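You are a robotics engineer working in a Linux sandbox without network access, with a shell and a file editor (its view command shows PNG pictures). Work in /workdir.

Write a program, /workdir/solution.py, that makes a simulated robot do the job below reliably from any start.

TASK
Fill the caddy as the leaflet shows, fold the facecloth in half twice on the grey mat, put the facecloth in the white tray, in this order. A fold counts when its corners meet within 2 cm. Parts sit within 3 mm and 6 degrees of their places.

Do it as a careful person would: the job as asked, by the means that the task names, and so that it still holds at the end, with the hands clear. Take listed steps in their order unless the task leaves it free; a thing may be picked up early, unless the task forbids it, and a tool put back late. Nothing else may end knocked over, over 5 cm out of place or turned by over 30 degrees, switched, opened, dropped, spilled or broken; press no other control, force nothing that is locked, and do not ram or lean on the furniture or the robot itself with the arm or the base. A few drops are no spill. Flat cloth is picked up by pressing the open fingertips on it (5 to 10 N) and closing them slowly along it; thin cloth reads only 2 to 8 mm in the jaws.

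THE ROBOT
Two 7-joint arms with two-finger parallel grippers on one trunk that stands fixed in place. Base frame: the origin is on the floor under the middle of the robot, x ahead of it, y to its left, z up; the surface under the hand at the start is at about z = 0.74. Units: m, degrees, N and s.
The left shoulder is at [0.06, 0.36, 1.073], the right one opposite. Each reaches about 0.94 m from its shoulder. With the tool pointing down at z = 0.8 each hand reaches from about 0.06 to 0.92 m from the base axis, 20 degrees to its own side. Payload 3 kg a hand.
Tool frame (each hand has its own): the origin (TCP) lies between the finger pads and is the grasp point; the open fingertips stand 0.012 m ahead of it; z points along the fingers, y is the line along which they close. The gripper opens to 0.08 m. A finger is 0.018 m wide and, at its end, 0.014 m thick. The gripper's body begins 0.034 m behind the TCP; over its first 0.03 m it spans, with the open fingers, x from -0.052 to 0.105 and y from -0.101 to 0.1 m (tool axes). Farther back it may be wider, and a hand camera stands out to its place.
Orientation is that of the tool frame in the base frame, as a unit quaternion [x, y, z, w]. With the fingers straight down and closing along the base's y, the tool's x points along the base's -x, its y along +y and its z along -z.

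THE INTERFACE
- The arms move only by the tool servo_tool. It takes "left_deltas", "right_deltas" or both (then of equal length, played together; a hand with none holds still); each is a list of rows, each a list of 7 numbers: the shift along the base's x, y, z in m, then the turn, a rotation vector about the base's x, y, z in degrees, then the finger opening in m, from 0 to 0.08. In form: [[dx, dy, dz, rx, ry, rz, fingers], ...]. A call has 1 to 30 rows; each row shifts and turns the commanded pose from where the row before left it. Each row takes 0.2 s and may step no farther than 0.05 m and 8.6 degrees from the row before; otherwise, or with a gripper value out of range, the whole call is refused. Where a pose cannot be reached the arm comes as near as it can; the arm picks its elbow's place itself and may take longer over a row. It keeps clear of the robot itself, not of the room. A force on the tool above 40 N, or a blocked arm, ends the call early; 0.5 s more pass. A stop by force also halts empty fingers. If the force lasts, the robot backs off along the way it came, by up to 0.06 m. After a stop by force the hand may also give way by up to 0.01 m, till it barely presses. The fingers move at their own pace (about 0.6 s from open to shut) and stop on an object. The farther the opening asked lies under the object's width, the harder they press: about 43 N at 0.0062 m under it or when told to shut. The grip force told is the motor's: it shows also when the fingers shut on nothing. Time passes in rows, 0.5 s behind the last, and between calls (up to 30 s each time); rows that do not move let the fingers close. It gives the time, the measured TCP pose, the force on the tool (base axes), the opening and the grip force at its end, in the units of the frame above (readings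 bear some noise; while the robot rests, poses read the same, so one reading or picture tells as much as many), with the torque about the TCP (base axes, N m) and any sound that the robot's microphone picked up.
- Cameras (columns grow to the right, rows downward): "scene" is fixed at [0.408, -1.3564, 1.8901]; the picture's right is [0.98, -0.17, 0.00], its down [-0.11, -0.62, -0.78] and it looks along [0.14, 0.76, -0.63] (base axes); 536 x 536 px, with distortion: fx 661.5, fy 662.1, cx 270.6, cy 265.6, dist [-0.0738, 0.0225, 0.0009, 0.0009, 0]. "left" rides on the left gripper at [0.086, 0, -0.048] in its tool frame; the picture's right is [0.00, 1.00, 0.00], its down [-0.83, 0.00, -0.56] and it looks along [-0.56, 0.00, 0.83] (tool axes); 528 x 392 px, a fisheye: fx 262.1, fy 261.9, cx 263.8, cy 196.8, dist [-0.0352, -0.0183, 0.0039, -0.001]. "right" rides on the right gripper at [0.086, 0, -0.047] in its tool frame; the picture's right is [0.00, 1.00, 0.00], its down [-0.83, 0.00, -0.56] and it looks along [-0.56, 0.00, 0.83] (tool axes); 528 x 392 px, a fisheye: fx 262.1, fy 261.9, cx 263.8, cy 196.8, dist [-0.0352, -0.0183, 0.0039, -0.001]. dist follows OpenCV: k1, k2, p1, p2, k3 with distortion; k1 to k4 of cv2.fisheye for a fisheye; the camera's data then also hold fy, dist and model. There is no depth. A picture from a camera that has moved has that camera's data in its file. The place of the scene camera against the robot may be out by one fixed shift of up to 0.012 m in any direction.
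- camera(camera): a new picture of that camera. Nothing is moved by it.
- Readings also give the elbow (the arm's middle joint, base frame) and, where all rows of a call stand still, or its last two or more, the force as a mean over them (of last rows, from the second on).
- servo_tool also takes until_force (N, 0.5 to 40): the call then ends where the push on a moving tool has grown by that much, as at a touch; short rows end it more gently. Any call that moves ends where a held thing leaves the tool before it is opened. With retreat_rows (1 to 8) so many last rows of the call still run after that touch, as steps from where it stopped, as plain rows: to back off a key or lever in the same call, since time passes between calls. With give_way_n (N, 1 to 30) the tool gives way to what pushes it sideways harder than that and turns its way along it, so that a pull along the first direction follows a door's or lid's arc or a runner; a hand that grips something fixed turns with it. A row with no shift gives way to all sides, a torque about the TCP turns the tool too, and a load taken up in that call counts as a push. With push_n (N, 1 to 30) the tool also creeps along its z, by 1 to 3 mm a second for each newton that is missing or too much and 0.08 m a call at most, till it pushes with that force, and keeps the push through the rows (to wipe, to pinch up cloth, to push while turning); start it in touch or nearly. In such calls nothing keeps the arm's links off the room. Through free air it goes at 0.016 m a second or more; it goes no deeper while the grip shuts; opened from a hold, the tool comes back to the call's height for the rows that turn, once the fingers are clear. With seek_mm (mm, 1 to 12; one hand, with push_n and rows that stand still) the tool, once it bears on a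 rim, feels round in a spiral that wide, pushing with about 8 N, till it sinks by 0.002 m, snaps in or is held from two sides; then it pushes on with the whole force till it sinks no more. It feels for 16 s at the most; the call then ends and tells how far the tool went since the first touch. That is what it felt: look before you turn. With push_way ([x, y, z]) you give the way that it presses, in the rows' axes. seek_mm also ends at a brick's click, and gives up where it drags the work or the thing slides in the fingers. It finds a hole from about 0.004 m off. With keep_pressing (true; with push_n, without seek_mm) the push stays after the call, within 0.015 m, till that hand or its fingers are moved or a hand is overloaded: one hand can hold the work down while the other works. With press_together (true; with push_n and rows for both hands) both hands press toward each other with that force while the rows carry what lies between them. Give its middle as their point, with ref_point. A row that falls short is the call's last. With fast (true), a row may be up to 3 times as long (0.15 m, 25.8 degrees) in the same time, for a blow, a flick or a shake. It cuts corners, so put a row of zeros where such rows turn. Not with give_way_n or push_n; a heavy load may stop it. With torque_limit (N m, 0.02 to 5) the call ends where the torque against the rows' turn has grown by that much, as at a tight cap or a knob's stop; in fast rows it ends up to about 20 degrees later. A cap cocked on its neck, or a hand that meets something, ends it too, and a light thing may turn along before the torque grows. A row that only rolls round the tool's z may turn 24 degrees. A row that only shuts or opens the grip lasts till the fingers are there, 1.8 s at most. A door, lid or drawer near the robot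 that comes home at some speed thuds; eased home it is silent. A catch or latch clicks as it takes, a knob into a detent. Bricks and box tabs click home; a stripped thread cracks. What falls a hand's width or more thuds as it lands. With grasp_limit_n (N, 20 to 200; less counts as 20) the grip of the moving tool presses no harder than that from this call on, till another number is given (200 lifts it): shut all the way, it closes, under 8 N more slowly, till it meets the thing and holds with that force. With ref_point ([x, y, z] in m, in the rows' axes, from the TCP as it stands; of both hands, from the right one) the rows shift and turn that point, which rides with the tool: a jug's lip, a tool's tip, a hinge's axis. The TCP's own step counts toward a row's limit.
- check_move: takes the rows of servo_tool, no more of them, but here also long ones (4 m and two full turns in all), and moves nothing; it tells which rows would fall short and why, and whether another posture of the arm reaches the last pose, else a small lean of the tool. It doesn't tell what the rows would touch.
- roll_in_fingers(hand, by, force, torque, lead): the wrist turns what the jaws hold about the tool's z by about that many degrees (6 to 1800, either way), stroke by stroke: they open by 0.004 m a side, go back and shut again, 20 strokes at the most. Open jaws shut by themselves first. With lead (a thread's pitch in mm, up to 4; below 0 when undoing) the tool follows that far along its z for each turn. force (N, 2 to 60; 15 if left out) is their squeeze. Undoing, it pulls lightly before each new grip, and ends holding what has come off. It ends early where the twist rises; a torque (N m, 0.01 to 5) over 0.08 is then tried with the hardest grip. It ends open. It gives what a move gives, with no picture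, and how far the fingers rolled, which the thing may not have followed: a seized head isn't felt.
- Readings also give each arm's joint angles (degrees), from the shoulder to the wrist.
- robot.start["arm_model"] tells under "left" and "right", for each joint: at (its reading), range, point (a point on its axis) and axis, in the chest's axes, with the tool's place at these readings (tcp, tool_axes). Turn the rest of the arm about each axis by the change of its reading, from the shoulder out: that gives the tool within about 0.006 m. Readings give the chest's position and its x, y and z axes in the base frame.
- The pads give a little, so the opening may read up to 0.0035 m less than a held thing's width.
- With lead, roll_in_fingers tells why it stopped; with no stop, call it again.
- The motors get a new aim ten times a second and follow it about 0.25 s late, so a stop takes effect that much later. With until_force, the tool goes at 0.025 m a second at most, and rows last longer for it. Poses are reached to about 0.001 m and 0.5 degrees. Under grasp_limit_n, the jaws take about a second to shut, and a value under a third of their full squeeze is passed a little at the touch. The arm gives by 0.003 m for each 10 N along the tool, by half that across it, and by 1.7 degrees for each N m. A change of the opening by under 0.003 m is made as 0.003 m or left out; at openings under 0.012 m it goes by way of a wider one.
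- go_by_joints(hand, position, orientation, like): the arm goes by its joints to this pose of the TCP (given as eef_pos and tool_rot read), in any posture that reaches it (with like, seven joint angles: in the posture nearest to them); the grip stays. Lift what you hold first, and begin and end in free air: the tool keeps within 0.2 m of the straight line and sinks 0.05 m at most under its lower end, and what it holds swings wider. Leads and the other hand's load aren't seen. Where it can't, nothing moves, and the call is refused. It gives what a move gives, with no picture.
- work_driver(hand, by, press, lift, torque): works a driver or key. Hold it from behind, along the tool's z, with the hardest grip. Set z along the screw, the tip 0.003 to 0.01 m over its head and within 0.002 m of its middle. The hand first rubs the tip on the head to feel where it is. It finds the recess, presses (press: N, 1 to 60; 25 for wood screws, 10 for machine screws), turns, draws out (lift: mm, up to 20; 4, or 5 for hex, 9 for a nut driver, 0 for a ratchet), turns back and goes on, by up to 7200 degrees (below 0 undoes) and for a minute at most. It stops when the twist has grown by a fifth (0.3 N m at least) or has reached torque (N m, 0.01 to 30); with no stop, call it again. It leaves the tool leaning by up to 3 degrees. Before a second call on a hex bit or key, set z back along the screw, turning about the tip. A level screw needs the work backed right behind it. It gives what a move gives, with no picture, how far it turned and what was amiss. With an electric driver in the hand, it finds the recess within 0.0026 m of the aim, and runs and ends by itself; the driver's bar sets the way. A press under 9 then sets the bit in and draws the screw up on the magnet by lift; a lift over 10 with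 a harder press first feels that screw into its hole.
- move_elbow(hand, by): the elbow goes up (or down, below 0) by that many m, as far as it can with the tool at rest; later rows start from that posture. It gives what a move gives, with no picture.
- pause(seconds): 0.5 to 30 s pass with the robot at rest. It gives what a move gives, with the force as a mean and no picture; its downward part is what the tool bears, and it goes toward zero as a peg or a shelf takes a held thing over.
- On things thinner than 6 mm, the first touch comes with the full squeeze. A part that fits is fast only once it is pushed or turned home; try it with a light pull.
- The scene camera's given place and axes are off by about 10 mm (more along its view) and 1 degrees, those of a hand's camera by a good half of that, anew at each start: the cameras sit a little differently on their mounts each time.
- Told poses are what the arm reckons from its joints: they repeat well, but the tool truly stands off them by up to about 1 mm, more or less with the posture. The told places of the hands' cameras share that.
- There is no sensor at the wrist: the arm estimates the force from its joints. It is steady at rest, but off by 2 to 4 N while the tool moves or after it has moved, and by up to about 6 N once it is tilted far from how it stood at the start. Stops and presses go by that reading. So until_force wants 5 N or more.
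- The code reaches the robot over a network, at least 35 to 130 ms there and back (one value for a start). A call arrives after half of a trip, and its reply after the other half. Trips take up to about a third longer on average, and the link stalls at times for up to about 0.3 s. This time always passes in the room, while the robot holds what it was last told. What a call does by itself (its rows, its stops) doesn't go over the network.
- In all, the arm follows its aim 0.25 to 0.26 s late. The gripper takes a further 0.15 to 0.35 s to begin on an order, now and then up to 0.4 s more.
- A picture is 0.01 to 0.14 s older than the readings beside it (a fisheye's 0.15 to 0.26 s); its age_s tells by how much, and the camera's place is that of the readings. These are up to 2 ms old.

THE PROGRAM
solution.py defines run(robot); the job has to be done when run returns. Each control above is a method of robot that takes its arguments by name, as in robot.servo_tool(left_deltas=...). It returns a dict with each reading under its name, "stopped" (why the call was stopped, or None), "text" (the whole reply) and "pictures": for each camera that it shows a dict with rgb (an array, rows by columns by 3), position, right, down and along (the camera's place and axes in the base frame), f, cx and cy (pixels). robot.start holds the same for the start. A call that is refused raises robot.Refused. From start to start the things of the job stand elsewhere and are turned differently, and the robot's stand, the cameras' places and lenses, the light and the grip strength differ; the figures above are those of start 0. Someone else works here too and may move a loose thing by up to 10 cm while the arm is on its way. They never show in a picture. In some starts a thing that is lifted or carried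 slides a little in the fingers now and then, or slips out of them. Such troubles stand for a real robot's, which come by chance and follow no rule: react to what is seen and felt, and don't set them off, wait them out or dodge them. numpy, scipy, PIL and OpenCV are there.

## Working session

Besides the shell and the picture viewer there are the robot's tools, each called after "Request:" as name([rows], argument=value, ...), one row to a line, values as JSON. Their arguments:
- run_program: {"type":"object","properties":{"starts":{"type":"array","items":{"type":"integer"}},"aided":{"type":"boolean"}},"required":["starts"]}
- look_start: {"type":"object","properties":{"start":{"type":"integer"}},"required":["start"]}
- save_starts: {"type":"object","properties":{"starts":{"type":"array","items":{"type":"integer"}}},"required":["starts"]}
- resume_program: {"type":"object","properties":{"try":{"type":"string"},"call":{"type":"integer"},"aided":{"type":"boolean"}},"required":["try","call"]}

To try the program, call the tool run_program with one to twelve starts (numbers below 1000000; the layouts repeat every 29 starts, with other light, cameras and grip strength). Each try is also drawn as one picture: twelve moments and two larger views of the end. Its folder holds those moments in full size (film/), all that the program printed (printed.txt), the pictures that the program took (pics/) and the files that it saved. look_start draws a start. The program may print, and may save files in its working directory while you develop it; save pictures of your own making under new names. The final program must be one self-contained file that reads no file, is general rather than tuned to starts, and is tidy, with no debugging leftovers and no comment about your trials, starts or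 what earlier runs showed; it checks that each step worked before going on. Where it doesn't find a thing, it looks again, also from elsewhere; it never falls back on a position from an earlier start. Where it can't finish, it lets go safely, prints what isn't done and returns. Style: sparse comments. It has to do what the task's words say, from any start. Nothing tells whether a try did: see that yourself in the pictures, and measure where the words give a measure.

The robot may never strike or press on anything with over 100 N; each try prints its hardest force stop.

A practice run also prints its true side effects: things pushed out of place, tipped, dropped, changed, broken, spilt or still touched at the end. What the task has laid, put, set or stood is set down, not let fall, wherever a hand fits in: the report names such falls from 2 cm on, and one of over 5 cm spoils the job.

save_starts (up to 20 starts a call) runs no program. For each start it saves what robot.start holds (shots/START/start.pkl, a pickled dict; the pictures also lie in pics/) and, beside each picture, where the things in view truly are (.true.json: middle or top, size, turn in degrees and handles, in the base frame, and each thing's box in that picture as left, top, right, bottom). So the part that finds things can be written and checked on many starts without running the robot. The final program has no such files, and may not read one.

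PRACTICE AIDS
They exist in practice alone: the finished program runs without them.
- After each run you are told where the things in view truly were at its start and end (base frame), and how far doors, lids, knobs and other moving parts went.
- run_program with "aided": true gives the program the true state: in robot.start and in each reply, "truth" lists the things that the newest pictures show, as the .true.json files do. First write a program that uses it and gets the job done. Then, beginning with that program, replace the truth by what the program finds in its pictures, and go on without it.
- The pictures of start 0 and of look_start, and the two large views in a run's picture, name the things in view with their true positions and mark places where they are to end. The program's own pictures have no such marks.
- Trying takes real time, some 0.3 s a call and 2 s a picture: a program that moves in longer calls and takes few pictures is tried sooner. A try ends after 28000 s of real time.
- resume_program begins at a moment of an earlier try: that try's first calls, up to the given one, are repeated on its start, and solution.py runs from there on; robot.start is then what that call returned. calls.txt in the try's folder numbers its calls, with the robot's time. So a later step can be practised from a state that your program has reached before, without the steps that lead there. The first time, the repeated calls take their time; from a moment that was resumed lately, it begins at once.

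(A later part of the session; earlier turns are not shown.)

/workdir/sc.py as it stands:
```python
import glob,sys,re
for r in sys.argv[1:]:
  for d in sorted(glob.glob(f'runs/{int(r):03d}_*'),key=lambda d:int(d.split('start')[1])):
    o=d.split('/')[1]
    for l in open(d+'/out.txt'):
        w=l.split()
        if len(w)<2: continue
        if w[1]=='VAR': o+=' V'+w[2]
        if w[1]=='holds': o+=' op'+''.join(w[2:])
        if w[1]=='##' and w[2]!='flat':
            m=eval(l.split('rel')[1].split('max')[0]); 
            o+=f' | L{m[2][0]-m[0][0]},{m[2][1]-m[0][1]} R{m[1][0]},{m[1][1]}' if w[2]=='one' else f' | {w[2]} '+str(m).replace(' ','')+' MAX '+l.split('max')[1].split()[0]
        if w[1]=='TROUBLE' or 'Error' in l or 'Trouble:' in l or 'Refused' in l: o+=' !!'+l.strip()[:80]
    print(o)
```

Request:
run_program(starts=[0,13,4], aided=true)

```text
start 0: the program ran to its end; ended at 124 s after 57 calls; force stops 0; side effects: none; picture: runs/061_start0/film.png
truly, at the start (base frame, m): manicure caddy middle [0.792, 0.342, 0.752], turned 83.0 degrees; hand mist bottle middle [0.736, 0.498, 0.783], turned 88.0 degrees; cotton pad jar middle [0.603, 0.276, 0.765], turned -163.0 degrees; buffer block middle [0.83, 0.144, 0.782], turned -1.0 degrees; hand balm tub middle [0.605, 0.152, 0.766], turned -49.0 degrees; finger bowl middle [0.561, 0.355, 0.757], turned -81.0 degrees; cuticle oil dropper middle [0.676, 0.507, 0.775], turned 61.0 degrees; scrubbing brush middle [0.7, 0.133, 0.752], turned 173.0 degrees; wooden jar lid middle [0.529, -0.31, 0.753], turned 125.0 degrees; facecloth middle [0.693, -0.086, 0.743], its own corners [[0.53, 0.054, 0.743], [0.563, -0.246, 0.743], [0.845, -0.221, 0.743], [0.813, 0.078, 0.744]],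 100% lying open; grey mat top [0.695, -0.06, 0.74], turned -90.0 degrees; tray top [0.736, -0.393, 0.744], turned -90.0 degrees; white tray middle [0.736, -0.393, 0.755], turned -90.0 degrees
truly, at the end (base frame, m): manicure caddy middle [0.792, 0.342, 0.752], turned 83.0 degrees; cotton pad jar middle [0.603, 0.276, 0.765], turned -163.0 degrees; buffer block middle [0.83, 0.144, 0.782], turned -1.0 degrees; hand balm tub middle [0.59, 0.136, 0.758], turned -93.0 degrees; finger bowl middle [0.561, 0.355, 0.757], turned -81.0 degrees; scrubbing brush middle [0.7, 0.133, 0.752], turned 173.0 degrees; wooden jar lid middle [0.529, -0.31, 0.753], turned 125.0 degrees; facecloth middle [0.612, -0.123, 0.751], its own corners [[0.725, -0.016, 0.743], [0.674, -0.208, 0.744], [0.65, -0.225, 0.749], [0.66, -0.223, 0.763]], 39% lying open; grey mat top [0.695, -0.06, 0.74], turned -90.0 degrees; tray top [0.736, -0.393, 0.744], turned -90.0 degrees; white tray middle [0.736, -0.393, 0.755], turned -90.0 degrees; manicure leaflet middle [1.023, -0.044, 0.873], turned -76.0 degrees
(robot))
         ~~~~^^^^^^^^^^^^^
  File "solution.py", line 1330, in run
    p=f.outline(2,bench.mat.p+(-0.08,-0.07,0)); truth_cloth('two'); f.into_tray(p)
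  File "solution.py", line 1199, in outline
    raise Trouble('the facecloth was not found')
<run_path>.Trouble: the facecloth was not found

start 13: the program ran to its end; ended at 64 s after 32 calls; force stops 0; side effects: mc tray is still touched; mc towel is still touched; picture: runs/061_start13/film.png
truly, at the start (base frame, m): manicure caddy middle [0.823, 0.269, 0.752], turned -90.0 degrees; hand mist bottle middle [0.559, 0.397, 0.783], turned 90.0 degrees; cotton pad jar middle [0.659, 0.272, 0.765], turned 93.0 degrees; buffer block middle [0.598, 0.265, 0.782], turned -128.0 degrees; hand balm tub middle [0.663, 0.484, 0.766], turned -68.0 degrees; finger bowl middle [0.628, 0.37, 0.757], turned 26.0 degrees; cuticle oil dropper middle [0.721, 0.142, 0.775], turned 175.0 degrees; scrubbing brush middle [0.595, 0.159, 0.752], turned -133.0 degrees; wooden jar lid middle [0.546, -0.328, 0.753], turned 177.0 degrees; facecloth middle [0.715, -0.109, 0.744], its own corners [[0.559, 0.037, 0.743], [0.584, -0.257, 0.766], [0.859, -0.252, 0.743], [0.842, 0.048, 0.744]], 100% lying open; grey mat top [0.695, -0.06, 0.74], turned -90.0 degrees; tray top [0.712, -0.355, 0.744], turned -100.0 degrees; white tray middle [0.712, -0.355, 0.755], turned -100.0 degrees
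truly, at the end (base frame, m): manicure caddy middle [0.823, 0.269, 0.752], turned -90.0 degrees; hand mist bottle middle [0.559, 0.397, 0.783], turned 90.0 degrees; cotton pad jar middle [0.659, 0.272, 0.765], turned 93.0 degrees; buffer block middle [0.598, 0.265, 0.782], turned -128.0 degrees; hand balm tub middle [0.663, 0.484, 0.766], turned -68.0 degrees; finger bowl middle [0.628, 0.37, 0.757], turned 26.0 degrees; cuticle oil dropper middle [0.721, 0.142, 0.775], turned 175.0 degrees; scrubbing brush middle [0.595, 0.159, 0.752], turned -133.0 degrees; wooden jar lid middle [0.546, -0.328, 0.753], turned 177.0 degrees; facecloth middle [0.715, -0.109, 0.744], its own corners [[0.559, 0.037, 0.743], [0.584, -0.255, 0.769], [0.859, -0.252, 0.743], [0.842, 0.048, 0.744]], 100% lying open; grey mat top [0.695, -0.06, 0.74], turned -90.0 degrees; tray top [0.713, -0.355, 0.744], turned -100.0 degrees; white tray middle [0.713, -0.355, 0.755], turned -100.0 degrees; manicure leaflet middle [1.051, 0.046, 0.873], turned -88.0 degrees
.py", line 1204, in pinch
    arms.travel({hand: [(p, None, width)] for hand, p in places.items()}, step=0.01)
    ~~~~~~~~~~~^^^^^^^^^^^^^^^^^^^^^^^^^^^^^^^^^^^^^^^^^^^^^^^^^^^^^^^^^^^^^^^^^^^^^
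  File "solution.py", line 586, in travel
    raise Trouble(why)
<run_path>.Trouble: the arm fell short

start 4: the program ran to its end; ended at 131 s after 57 calls; force stops 0; side effects: none; picture: runs/061_start4/film.png
truly, at the start (base frame, m): manicure caddy middle [0.838, 0.264, 0.752], turned -82.0 degrees; hand mist bottle middle [0.747, 0.463, 0.783], turned -152.0 degrees; cotton pad jar middle [0.683, 0.312, 0.765], turned -131.0 degrees; buffer block middle [0.675, 0.214, 0.782], turned -89.0 degrees; hand balm tub middle [0.672, 0.156, 0.766], turned -79.0 degrees; finger bowl middle [0.633, 0.425, 0.757], turned -60.0 degrees; cuticle oil dropper middle [0.595, 0.354, 0.775], turned -76.0 degrees; scrubbing brush middle [0.604, 0.239, 0.752], turned 94.0 degrees; wooden jar lid middle [0.675, -0.409, 0.753], turned -178.0 degrees; facecloth middle [0.73, -0.085, 0.743], its own corners [[0.572, 0.06, 0.743], [0.594, -0.24, 0.743], [0.878, -0.225, 0.743], [0.856, 0.075, 0.744]], 100% lying open; grey mat top [0.745, -0.06, 0.74], turned -90.0 degrees; tray top [0.892, -0.377, 0.744], turned -60.0 degrees; white tray middle [0.892, -0.377, 0.755], turned -60.0 degrees
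truly, at the end (base frame, m): manicure caddy middle [0.838, 0.264, 0.752], turned -82.0 degrees; cotton pad jar middle [0.683, 0.312, 0.765], turned -131.0 degrees; buffer block middle [0.675, 0.214, 0.782], turned -89.0 degrees; hand balm tub middle [0.669, 0.123, 0.766], turned -79.0 degrees; finger bowl middle [0.633, 0.425, 0.757], turned -60.0 degrees; cuticle oil dropper middle [0.595, 0.354, 0.775], turned -76.0 degrees; scrubbing brush middle [0.604, 0.239, 0.752], turned 94.0 degrees; wooden jar lid middle [0.675, -0.409, 0.753], turned -178.0 degrees; facecloth middle [0.662, -0.123, 0.751], its own corners [[0.773, -0.013, 0.743], [0.726, -0.21, 0.745], [0.701, -0.226, 0.749], [0.707, -0.225, 0.759]], 39% lying open; grey mat top [0.745, -0.06, 0.74], turned -90.0 degrees; tray top [0.892, -0.377, 0.744], turned -60.0 degrees; white tray middle [0.892, -0.377, 0.755], turned -60.0 degrees
(robot))
         ~~~~^^^^^^^^^^^^^
  File "solution.py", line 1330, in run
    p=f.outline(2,bench.mat.p+(-0.08,-0.07,0)); truth_cloth('two'); f.into_tray(p)
  File "solution.py", line 1199, in outline
    raise Trouble('the facecloth was not found')
<run_path>.Trouble: the facecloth was not found
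```

```bash
cd /workdir; python3 sc.py 61; grep -v "  pic" runs/061_start0/out.txt | tr -s ' ' | cut -c1-200 | tail -50
```

```text
061_start0 V1 op[0.004,0.004] | L3,-18 R-25,-16 op[0.0029] !!<run_path>.Trouble: the facecloth was not found
061_start4 V2 op[0.0047,0.0045] | L1,-18 R-26,-16 op[0.0025] !!<run_path>.Trouble: the facecloth was not found
061_start13 V1 !!<run_path>.Trouble: the arm fell short
16.5 VAR 1 {'sy': -0.015, 'bite': 0.036, 'short': 0.018, 'ddx': 0.001, 'dx': 0.035, 'tl': 15, 'zend': 0.774, 'grip': (0.042, -0.018), 'drag': (1, 0), 'L': 0.12, 'f': 12, 'w': 0.07}
57.7 outline 0 [[ 542.1 54. ]
 [ 568.2 -245.8]
 [ 849.5 -226.5]
 [ 823.1 75.2]] [281.9 301.9] 4.562
57.7 ## flat [[530, 54], [563, -246], [845, -221], [813, 78]] rel [[-33, 300], [282, 25], [250, 324]] max 418 top 0.745 1.0
65.5 near [[ 535.9 53. ]
 [ 566.7 -246.9]
 [ 849.2 -226.9]
 [ 818. 74.3]] [283. 302.1] 5.069
69.8 call 33 pinch l [0.6823, 0.0445, 0.7556] F[-0.9, 1.1, 8.6] op0.0551 g0.0 r [0.7129, -0.2164, 0.7567] F[-1.2, -1.4, 8.8] op0.0551 g0.2 
73.6 call 34 pinch l [0.683, 0.0436, 0.7556] F[-1.9, -0.1, 8.6] op0.0043 g42.6 r [0.714, -0.2162, 0.7565] F[0.4, 0.9, 8.6] op0.0043 g43.3 
78.1 holds [0.004, 0.004]
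95.2 outline 1 [[ 530. 72. ]
 [ 525.9 -228.1]
 [ 669.8 -231.6]
 [ 672.4 84.6]] [143.2 308.2] 0.153
95.2 ## one [[664, 86], [671, -215], [646, -231], [667, 68]] rel [[-7, 301], [-25, -16], [-4, 283]] max 318 top 0.76 0.54
104.7 holds [0.0029]
123.6 Traceback (most recent call last):
 File "solution.py", line 1362, in run
 try: _run(_Spy(robot))
 ~~~~^^^^^^^^^^^^^
 File "solution.py", line 1330, in run
 p=f.outline(2,bench.mat.p+(-0.08,-0.07,0)); truth_cloth('two'); f.into_tray(p)
 File "solution.py", line 1199, in outline
 raise Trouble('the facecloth was not found')
<run_path>.Trouble: the facecloth was not found
```

```bash
cd /workdir && ls && wc -l src/*.py && cat mk.sh && cat src/10_shapes.py src/20_vision.py
```

```text
__pycache__
ba.py
ba2.py
cam.py
col.py
corr0L.npy
crop.py
dev.py
mk.sh
mont.py
pics
runs
sc.py
shots
show.py
showm.py
sideview.py
sm.py
sol_keep.py
solution.py
src
src_old1
start0
sv.py
sv2.py
sv3.py
t.py
t1.py
t10.py
t11.py
t12.py
t13.py
t14.py
t15.py
t2.py
t3.py
t4.py
t5.py
t6.py
t7.py
t8.py
t9.py
tab.py
tail.py
tr.py
trace.py
tv.py
tv2.py
v
vw.py
x1.py
x10.py
x2.py
x3.py
x4.py
x5.py
x6.py
x7.py
x8.py
x9.py
xb2.py
xbase.py
xc.py
xcloth.py
xkey.py
xo.py
xs.py
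xs0.py
  148 src/10_shapes.py
  219 src/20_vision.py
  114 src/25_search.py
  108 src/30_arms.py
  103 src/40_plan.py
  163 src/45_bench.py
  258 src/50_caddy.py
   59 src/55_outline.py
  135 src/60_cloth.py
    9 src/90_run.py
 1316 total
#!/bin/sh
cd /workdir; cat src/*.py "$@" tail.py > solution.py; python3 -m py_compile solution.py
"""Fill the manicure caddy, fold the facecloth twice on the mat and lay it in the tray."""
from typing import NamedTuple

import cv2
import numpy as np
from scipy.optimize import least_squares
from scipy.spatial.transform import Rotation as Rot

TABLE = 0.74
HANDS = ('left', 'right')
SIDE = {'left': 1, 'right': -1}
UP = np.array([0.0, 0.0, 1.0])

# Mean and spread of log(R/G), log(B/G) and log brightness, relative to the table top.
COLOURS = {
    'pink': ((0.0, 0.0, -0.15), (0.04, 0.04, 0.45)),
    'white': ((-0.13, -0.03, 0.0), (0.04, 0.045, 0.45)),
    'grey': ((-0.19, 0.045, -0.6), (0.045, 0.04, 0.35)),
    'cloth': ((0.02, 0.33, -0.7), (0.05, 0.08, 0.45)),
    'violet': ((0.12, 0.56, -0.6), (0.07, 0.09, 0.6)),
    'blue': ((-0.48, 0.31, -0.55), (0.14, 0.08, 0.45)),
    'teal': ((-0.58, -0.05, -0.8), (0.16, 0.07, 0.6)),
    'wood': ((0.06, -0.39, -0.55), (0.05, 0.08, 0.5)),
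    'yellow': ((0.04, -0.8, -0.6), (0.06, 0.2, 0.45)),
    'red': ((0.5, -0.39, -0.95), (0.08, 0.1, 0.45)),
    'amber': ((0.29, -0.28, -1.25), (0.08, 0.16, 0.35)),
    'black': ((-0.1, -0.03, -1.8), (0.12, 0.1, 0.4)),
}

# Pockets in the caddy's frame: u, v, size, depth (mm).
POCKETS = {
    'bottle': (-85, 32, 30.7, 12), 'jar': (-22, 30, 50.8, 12), 'block': (40, 32, (25.8, 25.8), 16),
    'tub': (88, 32, 36.7, 12), 'bowl': (-75, -34, 46.4, 9), 'dropper': (-10, -36, 25.7, 12),
    'brush': (62, -34, (70.9, 25), 6),
}

# Convex pieces from the foot up: surface, z0, z1, size and, if it tapers, size at z1 (mm; a pair is a box).
SHAPES = {
    'bottle': [('blue', 1.1, 18.5, 29.9), ('white', 18.5, 45.3, 29.9), ('blue', 45.3, 55.4, 29.9),
               ('blue', 55.4, 62.6, 29.9, 19.2), ('white', 62.6, 83.6, 19.2), ('white', 83.6, 85.5, 19.2, 16)],
    'jar': [('glass', 0.2, 49.7, 49.7), ('cotton', 3, 31.7, 41.1), ('light', 31.7, 31.7, 41.1)],
    'block': [('violet', 0.8, 84.1, (25, 25)), ('top', 84.1, 84.1, (25, 25))],
    'tub': [('yellow', 0.7, 15.4, 36), ('white', 15.4, 37.4, 36.6), ('yellow', 37.4, 39.8, 36),
            ('white', 39.8, 50.6, 37.2), ('top', 50.6, 50.6, 37.2)],
    'bowl': [('glaze', 2.9, 14.3, 44.8), ('glaze', 14.3, 33.5, 44.8, 56), ('teal', 33.5, 33.5, 56),
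             ('top', 35.5, 35.5, 52.3)],
    'dropper': [('amber', 2.3, 15.1, 25.3), ('label', 15.1, 35.1, 25.3), ('amber', 35.1, 43.8, 25.5, 15.5),
                ('black', 43.8, 53.6, 15.5), ('black', 53.6, 68.3, 9.4)],
    'brush': [('red', 0.5, 12.3, (69.7, 23.4)), ('tufts', 12.3, 24, (64, 19))],
    'lid': [('wood', 0, 6.9, 43), ('wood', 6.9, 12.7, 51.8), ('top', 12.7, 12.7, 51.8), ('wood', 12.7, 25.7, 13.9),
            ('top', 25.7, 25.7, 13.9)],
    'caddy': [('wood', 1.8, 23.1, (235.2, 134.7))]
    + [('dark', 23.1, 23.1, size, size, (u, v)) for u, v, size, _ in POCKETS.values()],
    'mat': [('grey', 0, 0, (339.4, 359.1, 15))],
    'tray': [('white', 0, 30, (184, 184, 15), (199, 199, 15))],
}


def unit(v):
    return np.asarray(v, float) / np.linalg.norm(v)


def at(p, z):
    return np.array([p[0], p[1], z])


def spin(degrees):
    return Rot.from_euler('z', degrees, degrees=True)


def heading(degrees):
    return np.array([np.cos(np.radians(degrees)), np.sin(np.radians(degrees))])


def bearing(v):
    return np.degrees(np.arctan2(v[1], v[0]))


def wrap(angle, period=360):
    return (angle + period / 2) % period - period / 2


def section(size):
    """Outline of a circle, a box or a box with rounded corners, in mm."""
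    if np.isscalar(size):
        return heading(np.arange(0, 360, 7.5)).T * size / 2
    radius = size[2] if len(size) > 2 else 0
    half = np.array(size[:2]) / 2 - radius
    arcs = [half * sign + radius * heading(90 * k + np.linspace(0, 90, 5 if radius else 1)).T
            for k, sign in enumerate([(1, 1), (-1, 1), (-1, -1), (1, -1)])]
    return np.vstack(arcs)


class Piece:
    def __init__(self, surface, z0, z1, size0, size1=None, middle=(0, 0)):
        self.surface = surface
        self.rings = np.array([np.c_[section(s) + middle, np.full(len(section(s)), z)]
                               for s, z in ((size0, z0), (size1 or size0, z1))]) / 1000


class Thing:
    """A rigid thing: its pieces, the middle of its foot, its attitude and how deep it is sunk in a pocket."""

    def __init__(self, name, p=(0, 0, TABLE), q=None, sunk=0.0):
        self.name, self.sunk = name, sunk
        self.pieces = [Piece(*row) for row in SHAPES[name]]
        self.p = np.array(p, float)
        self.q = Rot.identity() if q is None else q
        self.corners = np.vstack([piece.rings.reshape(-1, 3) for piece in self.pieces])
        self.height = self.corners[:, 2].max()
        self.radius = np.hypot(*self.corners[:, :2].T).max()
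        size = SHAPES[name][0][3]
        self.period = 0 if np.isscalar(size) else 90 if size[0] == size[1] else 180
        self.support = 0.0

    def world(self, points):
        return points @ self.q.as_matrix().T + self.p

    def copy(self):
        return Thing(self.name, self.p, self.q, self.sunk)

    def exposed(self, piece):
        """The corners of a piece above the pocket's rim, with more points along long edges, which a lens bends."""
        rings = np.maximum(piece.rings, [-1, -1, self.sunk])
        following = np.roll(rings, -1, axis=1)
        count = int(np.linalg.norm(following - rings, axis=2).max() / 0.015) + 1
        return np.vstack([(rings + (following - rings) * k / count).reshape(-1, 3) for k in range(count)])

    def points(self):
        return self.world(self.corners)

    def place(self, middle, q):
        self.p, self.q = middle - q.apply(UP) * self.height / 2, q

    def take_pose(self, other):
        self.p, self.q, self.sunk, self.support = other.p, other.q, other.sunk, other.support

    @property
    def middle(self):
        return self.p + self.q.apply(UP) * self.height / 2

    @property
    def yaw(self):
        return bearing(self.q.apply([1, 0, 0]))

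    @property
    def tilt(self):
        return np.degrees(np.arccos(np.clip(self.q.apply(UP)[2], -1, 1)))


# How far a fit may move a thing: shifts (m) along and turns (degrees) about three axes.
ON_TABLE = (0.02, 0.02, 0, 0, 0, 15)
FREE = (0.01, 0.01, 0.01, 15, 15, 15)


def log_colour(rgb):
    logs = np.log(rgb + 4)
    return np.stack([logs[..., 0] - logs[..., 1], logs[..., 2] - logs[..., 1], logs.mean(-1)], -1)


def sample(image, uv, how=cv2.INTER_LINEAR):
    flat = uv.reshape(-1, 2).astype(np.float32)
    count = len(flat)
    maps = np.resize(flat, (-(-max(count, 1) // 1024), 1024, 2))
    out = cv2.remap(image, maps, None, how)
    return out.reshape(-1, *image.shape[2:])[:count].reshape(uv.shape[:-1] + image.shape[2:])


def box_corners(x, y, z):
    return np.array([[a, b, c] for a in x for b in y for c in z], float)


def finger_corners(opening, side):
    half = opening / 2
    tip = box_corners((-0.012, 0.012), (half - 0.001, half + 0.016), (-0.01, 0.013))
    root = box_corners((-0.013, 0.013), (half + 0.004, half + 0.028), (-0.034, -0.008))
    return np.vstack([tip, root]) * [1, side, 1]


class Eye:
    """A hand camera: the error of its mount and the colour in which it sees the table."""

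    def __init__(self):
        self.error = np.zeros(6)
        self.table = None

    def set(self, error, views):
        self.error = np.array(error, float)
        for view in views:
            view.aim()


class View:
    """One fisheye picture."""

    def __init__(self, picture, eye, tool, opening):
        self.picture, self.eye, self.tool, self.opening = picture, eye, tool, opening
        self.rgb = picture['rgb'].astype(np.float32)
        left, _, right = np.linalg.svd(np.array([picture[k] for k in ('right', 'down', 'along')]).T)
        self.told_axes = left @ right
        self.aim()
        if eye.table is None:
            eye.table = self.table_colour()
        colour = log_colour(cv2.GaussianBlur(self.rgb, (0, 0), 0.7)) - eye.table
        odds = {name: np.exp(-0.5 * (((colour - mean) / spread) ** 2).sum(-1).clip(0, 60)).astype(np.float32)
                for name, (mean, spread) in COLOURS.items()}
        total = sum(odds.values()) + 1e-6
        self.share = {name: value / total for name, value in odds.items()}
        self.share.update(dict.fromkeys(('light', 'tufts', 'dark'), self.share['white']))
        self.share['grey'] += self.share['white']

    def aim(self):
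        self.axes = self.told_axes @ Rot.from_rotvec(self.eye.error[3:]).as_matrix()
        self.p = np.array(self.picture['position']) + self.told_axes @ self.eye.error[:3]
        self.known_clear = None

    def project(self, points):
        q = (points - self.p) @ self.axes
        k = self.picture['dist']
        r = np.hypot(q[..., 0], q[..., 1]) + 1e-12
        t = np.minimum(np.arctan2(r, q[..., 2]), 1.6)
        t2 = t * t
        scale = t * (1 + t2 * (k[0] + t2 * (k[1] + t2 * (k[2] + t2 * k[3])))) / r
        return np.stack([self.picture['f'] * scale * q[..., 0] + self.picture['cx'],
                         self.picture['fy'] * scale * q[..., 1] + self.picture['cy']], -1)

    def table_colour(self):
        x, y = np.meshgrid(np.arange(0.56, 0.88, 0.004), np.arange(-0.3, 0.3, 0.004) + self.p[1])
        rgb = sample(cv2.GaussianBlur(self.rgb, (0, 0), 1.5), self.project(np.stack([x, y, 0 * x + TABLE], -1)))
        colour = log_colour(rgb.reshape(-1, 3))
        reddish = (colour[:, 0] > 0.07) & (abs(colour[:, 1]) < 0.16) & (colour[:, 2] > 4.3)
        return np.median(colour[reddish] if reddish.any() else colour, 0)

    def fill(self, canvas, points, value):
        hull = cv2.convexHull(self.project(points).astype(np.float32))
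        cv2.fillConvexPoly(canvas, np.round(hull * 16).astype(np.int32), value, shift=4)

    @property
    def clear(self):
        if self.known_clear is None:
            self.known_clear = self.clear_part()
        return self.known_clear

    def clear_part(self):
        """Pixels within the lens that the gripper doesn't hide."""
        rows, columns = np.indices(self.rgb.shape[:2])
        inside = np.hypot(columns - self.picture['cx'], rows - self.picture['cy']) < 0.95 * self.picture['f']
        clear = (inside & (rows > 2) & (rows < 0.88 * len(rows))).astype(np.uint8)
        for side in (1, -1):
            self.fill(clear, self.tool[0] + self.tool[1].apply(finger_corners(self.opening, side)), 0)
        return clear

    def paint(self, things):
        """Number of the piece seen at each pixel, and the list of pieces with their things."""
        canvas = np.zeros(self.clear.shape, np.uint8)
        pieces = [(None, None)]
        for thing in sorted(things, key=lambda t: (t.radius < 0.1, -np.linalg.norm((t.p - self.p)[:2]))):
            for piece in thing.pieces:
                self.fill(canvas, thing.world(thing.exposed(piece)), len(pieces))
                pieces.append((thing, piece))
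        return canvas, pieces

    def shows(self, thing, others):
        """Whether most of a thing would be in sight."""
        canvas, pieces = self.paint([thing, *others])
        seen = np.array([owner is thing for owner, _ in pieces])[canvas] & (self.clear > 0)
        return seen.sum() > max(0.8 * (self.paint([thing])[0] > 0).sum(), 300)

    def contour(self, thing, piece):
        """Points along the outline of a piece: in its own frame, in the picture, and their outward normals."""
        points = thing.exposed(piece)
        uv = self.project(thing.world(points))
        corners = points[cv2.convexHull(uv.astype(np.float32), returnPoints=False)[:, 0]]
        corners = np.vstack([corners, corners[:1]])
        outline = self.project(thing.world(corners))
        along = np.r_[0, np.cumsum(np.linalg.norm(np.diff(outline, axis=0), axis=1))]
        steps = np.arange(1, along[-1] - 1, max(3, along[-1] / 150))
        before, local, after = (np.stack([np.interp(steps + d, along, c) for c in corners.T], -1) for d in (-1, 0, 1))
        a, b, c = (self.project(thing.world(points)) for points in (before, local, after))
        length = np.linalg.norm(c - a, axis=1)
        normal = (c - a)[:, ::-1] * [1, -1] / (length[:, None] + 1e-9)
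        smooth = length > 0.95 * (np.linalg.norm(b - a, axis=1) + np.linalg.norm(c - b, axis=1))
        return local[smooth], b[smooth], normal[smooth]

    def edges(self, thing, scene, reach):
        """Edges found near the outline of a thing: its points, where they are seen, normals, number sought."""
        canvas, pieces = scene
        surfaces = np.array([piece.surface if piece else '' for _, piece in pieces])
        found, sought = [], 0
        for number, (owner, piece) in enumerate(pieces):
            if owner is not thing or piece.surface in ('tufts', 'cotton') or (
                    reach > 3 and piece.surface not in self.share):
                continue
            local, uv, normal = self.contour(thing, piece)
            inner, outer = (sample(canvas, uv + d * normal, cv2.INTER_NEAREST) for d in (-1.5, 2))
            keep = (inner == number) & (outer != number)
            keep &= (surfaces[outer] != piece.surface) | ((reach <= 3) & (outer < number - 1))
            for d in (-3, 3):
                keep &= sample(self.clear, uv + d * normal, cv2.INTER_NEAREST) > 0
            if keep.any():
                local, uv, normal = local[keep], uv[keep], normal[keep]
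                offset, good = self.step_along(uv, normal, piece.surface, reach)
                found.append(np.c_[local, uv + normal * offset[:, None], normal][good])
                sought += len(uv)
        found = np.vstack(found) if found else np.zeros((0, 7))
        return found[:, :3], found[:, 3:5], found[:, 5:7], sought

    def step_along(self, uv, normal, surface, reach):
        """Distance along each normal to an edge, and whether it is a clear one. From afar, colours tell which."""
        s = np.arange(-reach - 4, reach + 4.1, 0.5)
        lines = uv[:, None] + normal[:, None] * s[:, None]
        across = normal[:, None, ::-1] * [1, -1]
        rgb = sum(sample(self.rgb, lines + d * across, cv2.INTER_CUBIC) for d in (-1, 0, 1)) / 3
        slope = np.linalg.norm(rgb[:, 5:-9] - rgb[:, 9:-5], axis=-1) / np.sqrt(rgb[:, 7:-7].mean(-1).clip(0) + 20)
        merit = slope[:, 1:-1] * (slope[:, 1:-1] >= slope[:, :-2]) * (slope[:, 1:-1] >= slope[:, 2:])
        if reach > 3 and surface == 'dark':
            level = np.log(rgb.mean(-1).clip(1))
            merit *= (level[:, 11:-5] - level[:, 5:-11] > 0.08) * sample(self.share['wood'], lines[:, 13:-3])
        elif reach > 3:
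            level = sample(self.share[surface], lines)
            merit *= level[:, 3:-13] - level[:, 13:-3] > 0.4
        rows = np.arange(len(uv))
        best = (merit * (1 - 0.5 * (s[8:-8] / reach) ** 2)).argmax(1)
        a, b, c = (slope[rows, best + d] for d in (0, 1, 2))
        return s[best + 8] + 0.25 * (a - c) / np.minimum(a - 2 * b + c, -1e-6), merit[rows, best] > 0.6


def support(thing, views, others=()):
    """The share of a thing's visible outline that lies on edges."""
    hits = sought = 0
    for view in views:
        pixels = np.clip(0.18 / np.linalg.norm(thing.middle - view.p), 1, 2)
        local, uv, normal, count = view.edges(thing, view.paint([thing, *others]), 2 if pixels < 1.3 else 3)
        hits += (abs(((view.project(thing.world(local)) - uv) * normal).sum(1)) < pixels).sum()
        sought += count
    return hits / max(sought, 25)


def fit(thing, views, slack, reaches=(6, 3, 2), others=(), eye=None, axes=Rot.identity()):
    """Move a thing (and an eye's mount) until its outline lies on the edges seen."""
    scale = np.r_[slack[:3], np.radians(slack[3:]), np.repeat([0.01, 0.015], 3) * (eye is not None)]
    free = np.flatnonzero(scale)
    middle, q, mount = thing.middle, thing.q, eye.error if eye else None

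    def apply(x):
        change = np.zeros(12)
        change[free] = x * scale[free]
        thing.place(middle + axes.apply(change[:3]), Rot.from_rotvec(axes.apply(change[3:6])) * q)
        if eye:
            eye.set(mount + change[6:], views)

    def residuals(x):
        apply(x)
        return np.concatenate([((view.project(thing.world(local)) - uv) * normal).sum(1)
                               for view, (local, uv, normal, _) in zip(views, matches)] + [x])

    def slopes(x):
        here = residuals(x)
        return np.stack([(residuals(x + d) - here) / 1e-4 for d in np.eye(len(x)) * 1e-4], 1)

    x = np.zeros(len(free))
    for reach in reaches:
        matches = [view.edges(thing, view.paint([thing, *others]), reach) for view in views]
        x = least_squares(residuals, x, slopes, loss='cauchy', f_scale=reach / 4, xtol=1e-3, ftol=1e-4, max_nfev=15).x
        apply(x)
    thing.support = support(thing, views, others)
    return thing.support
```

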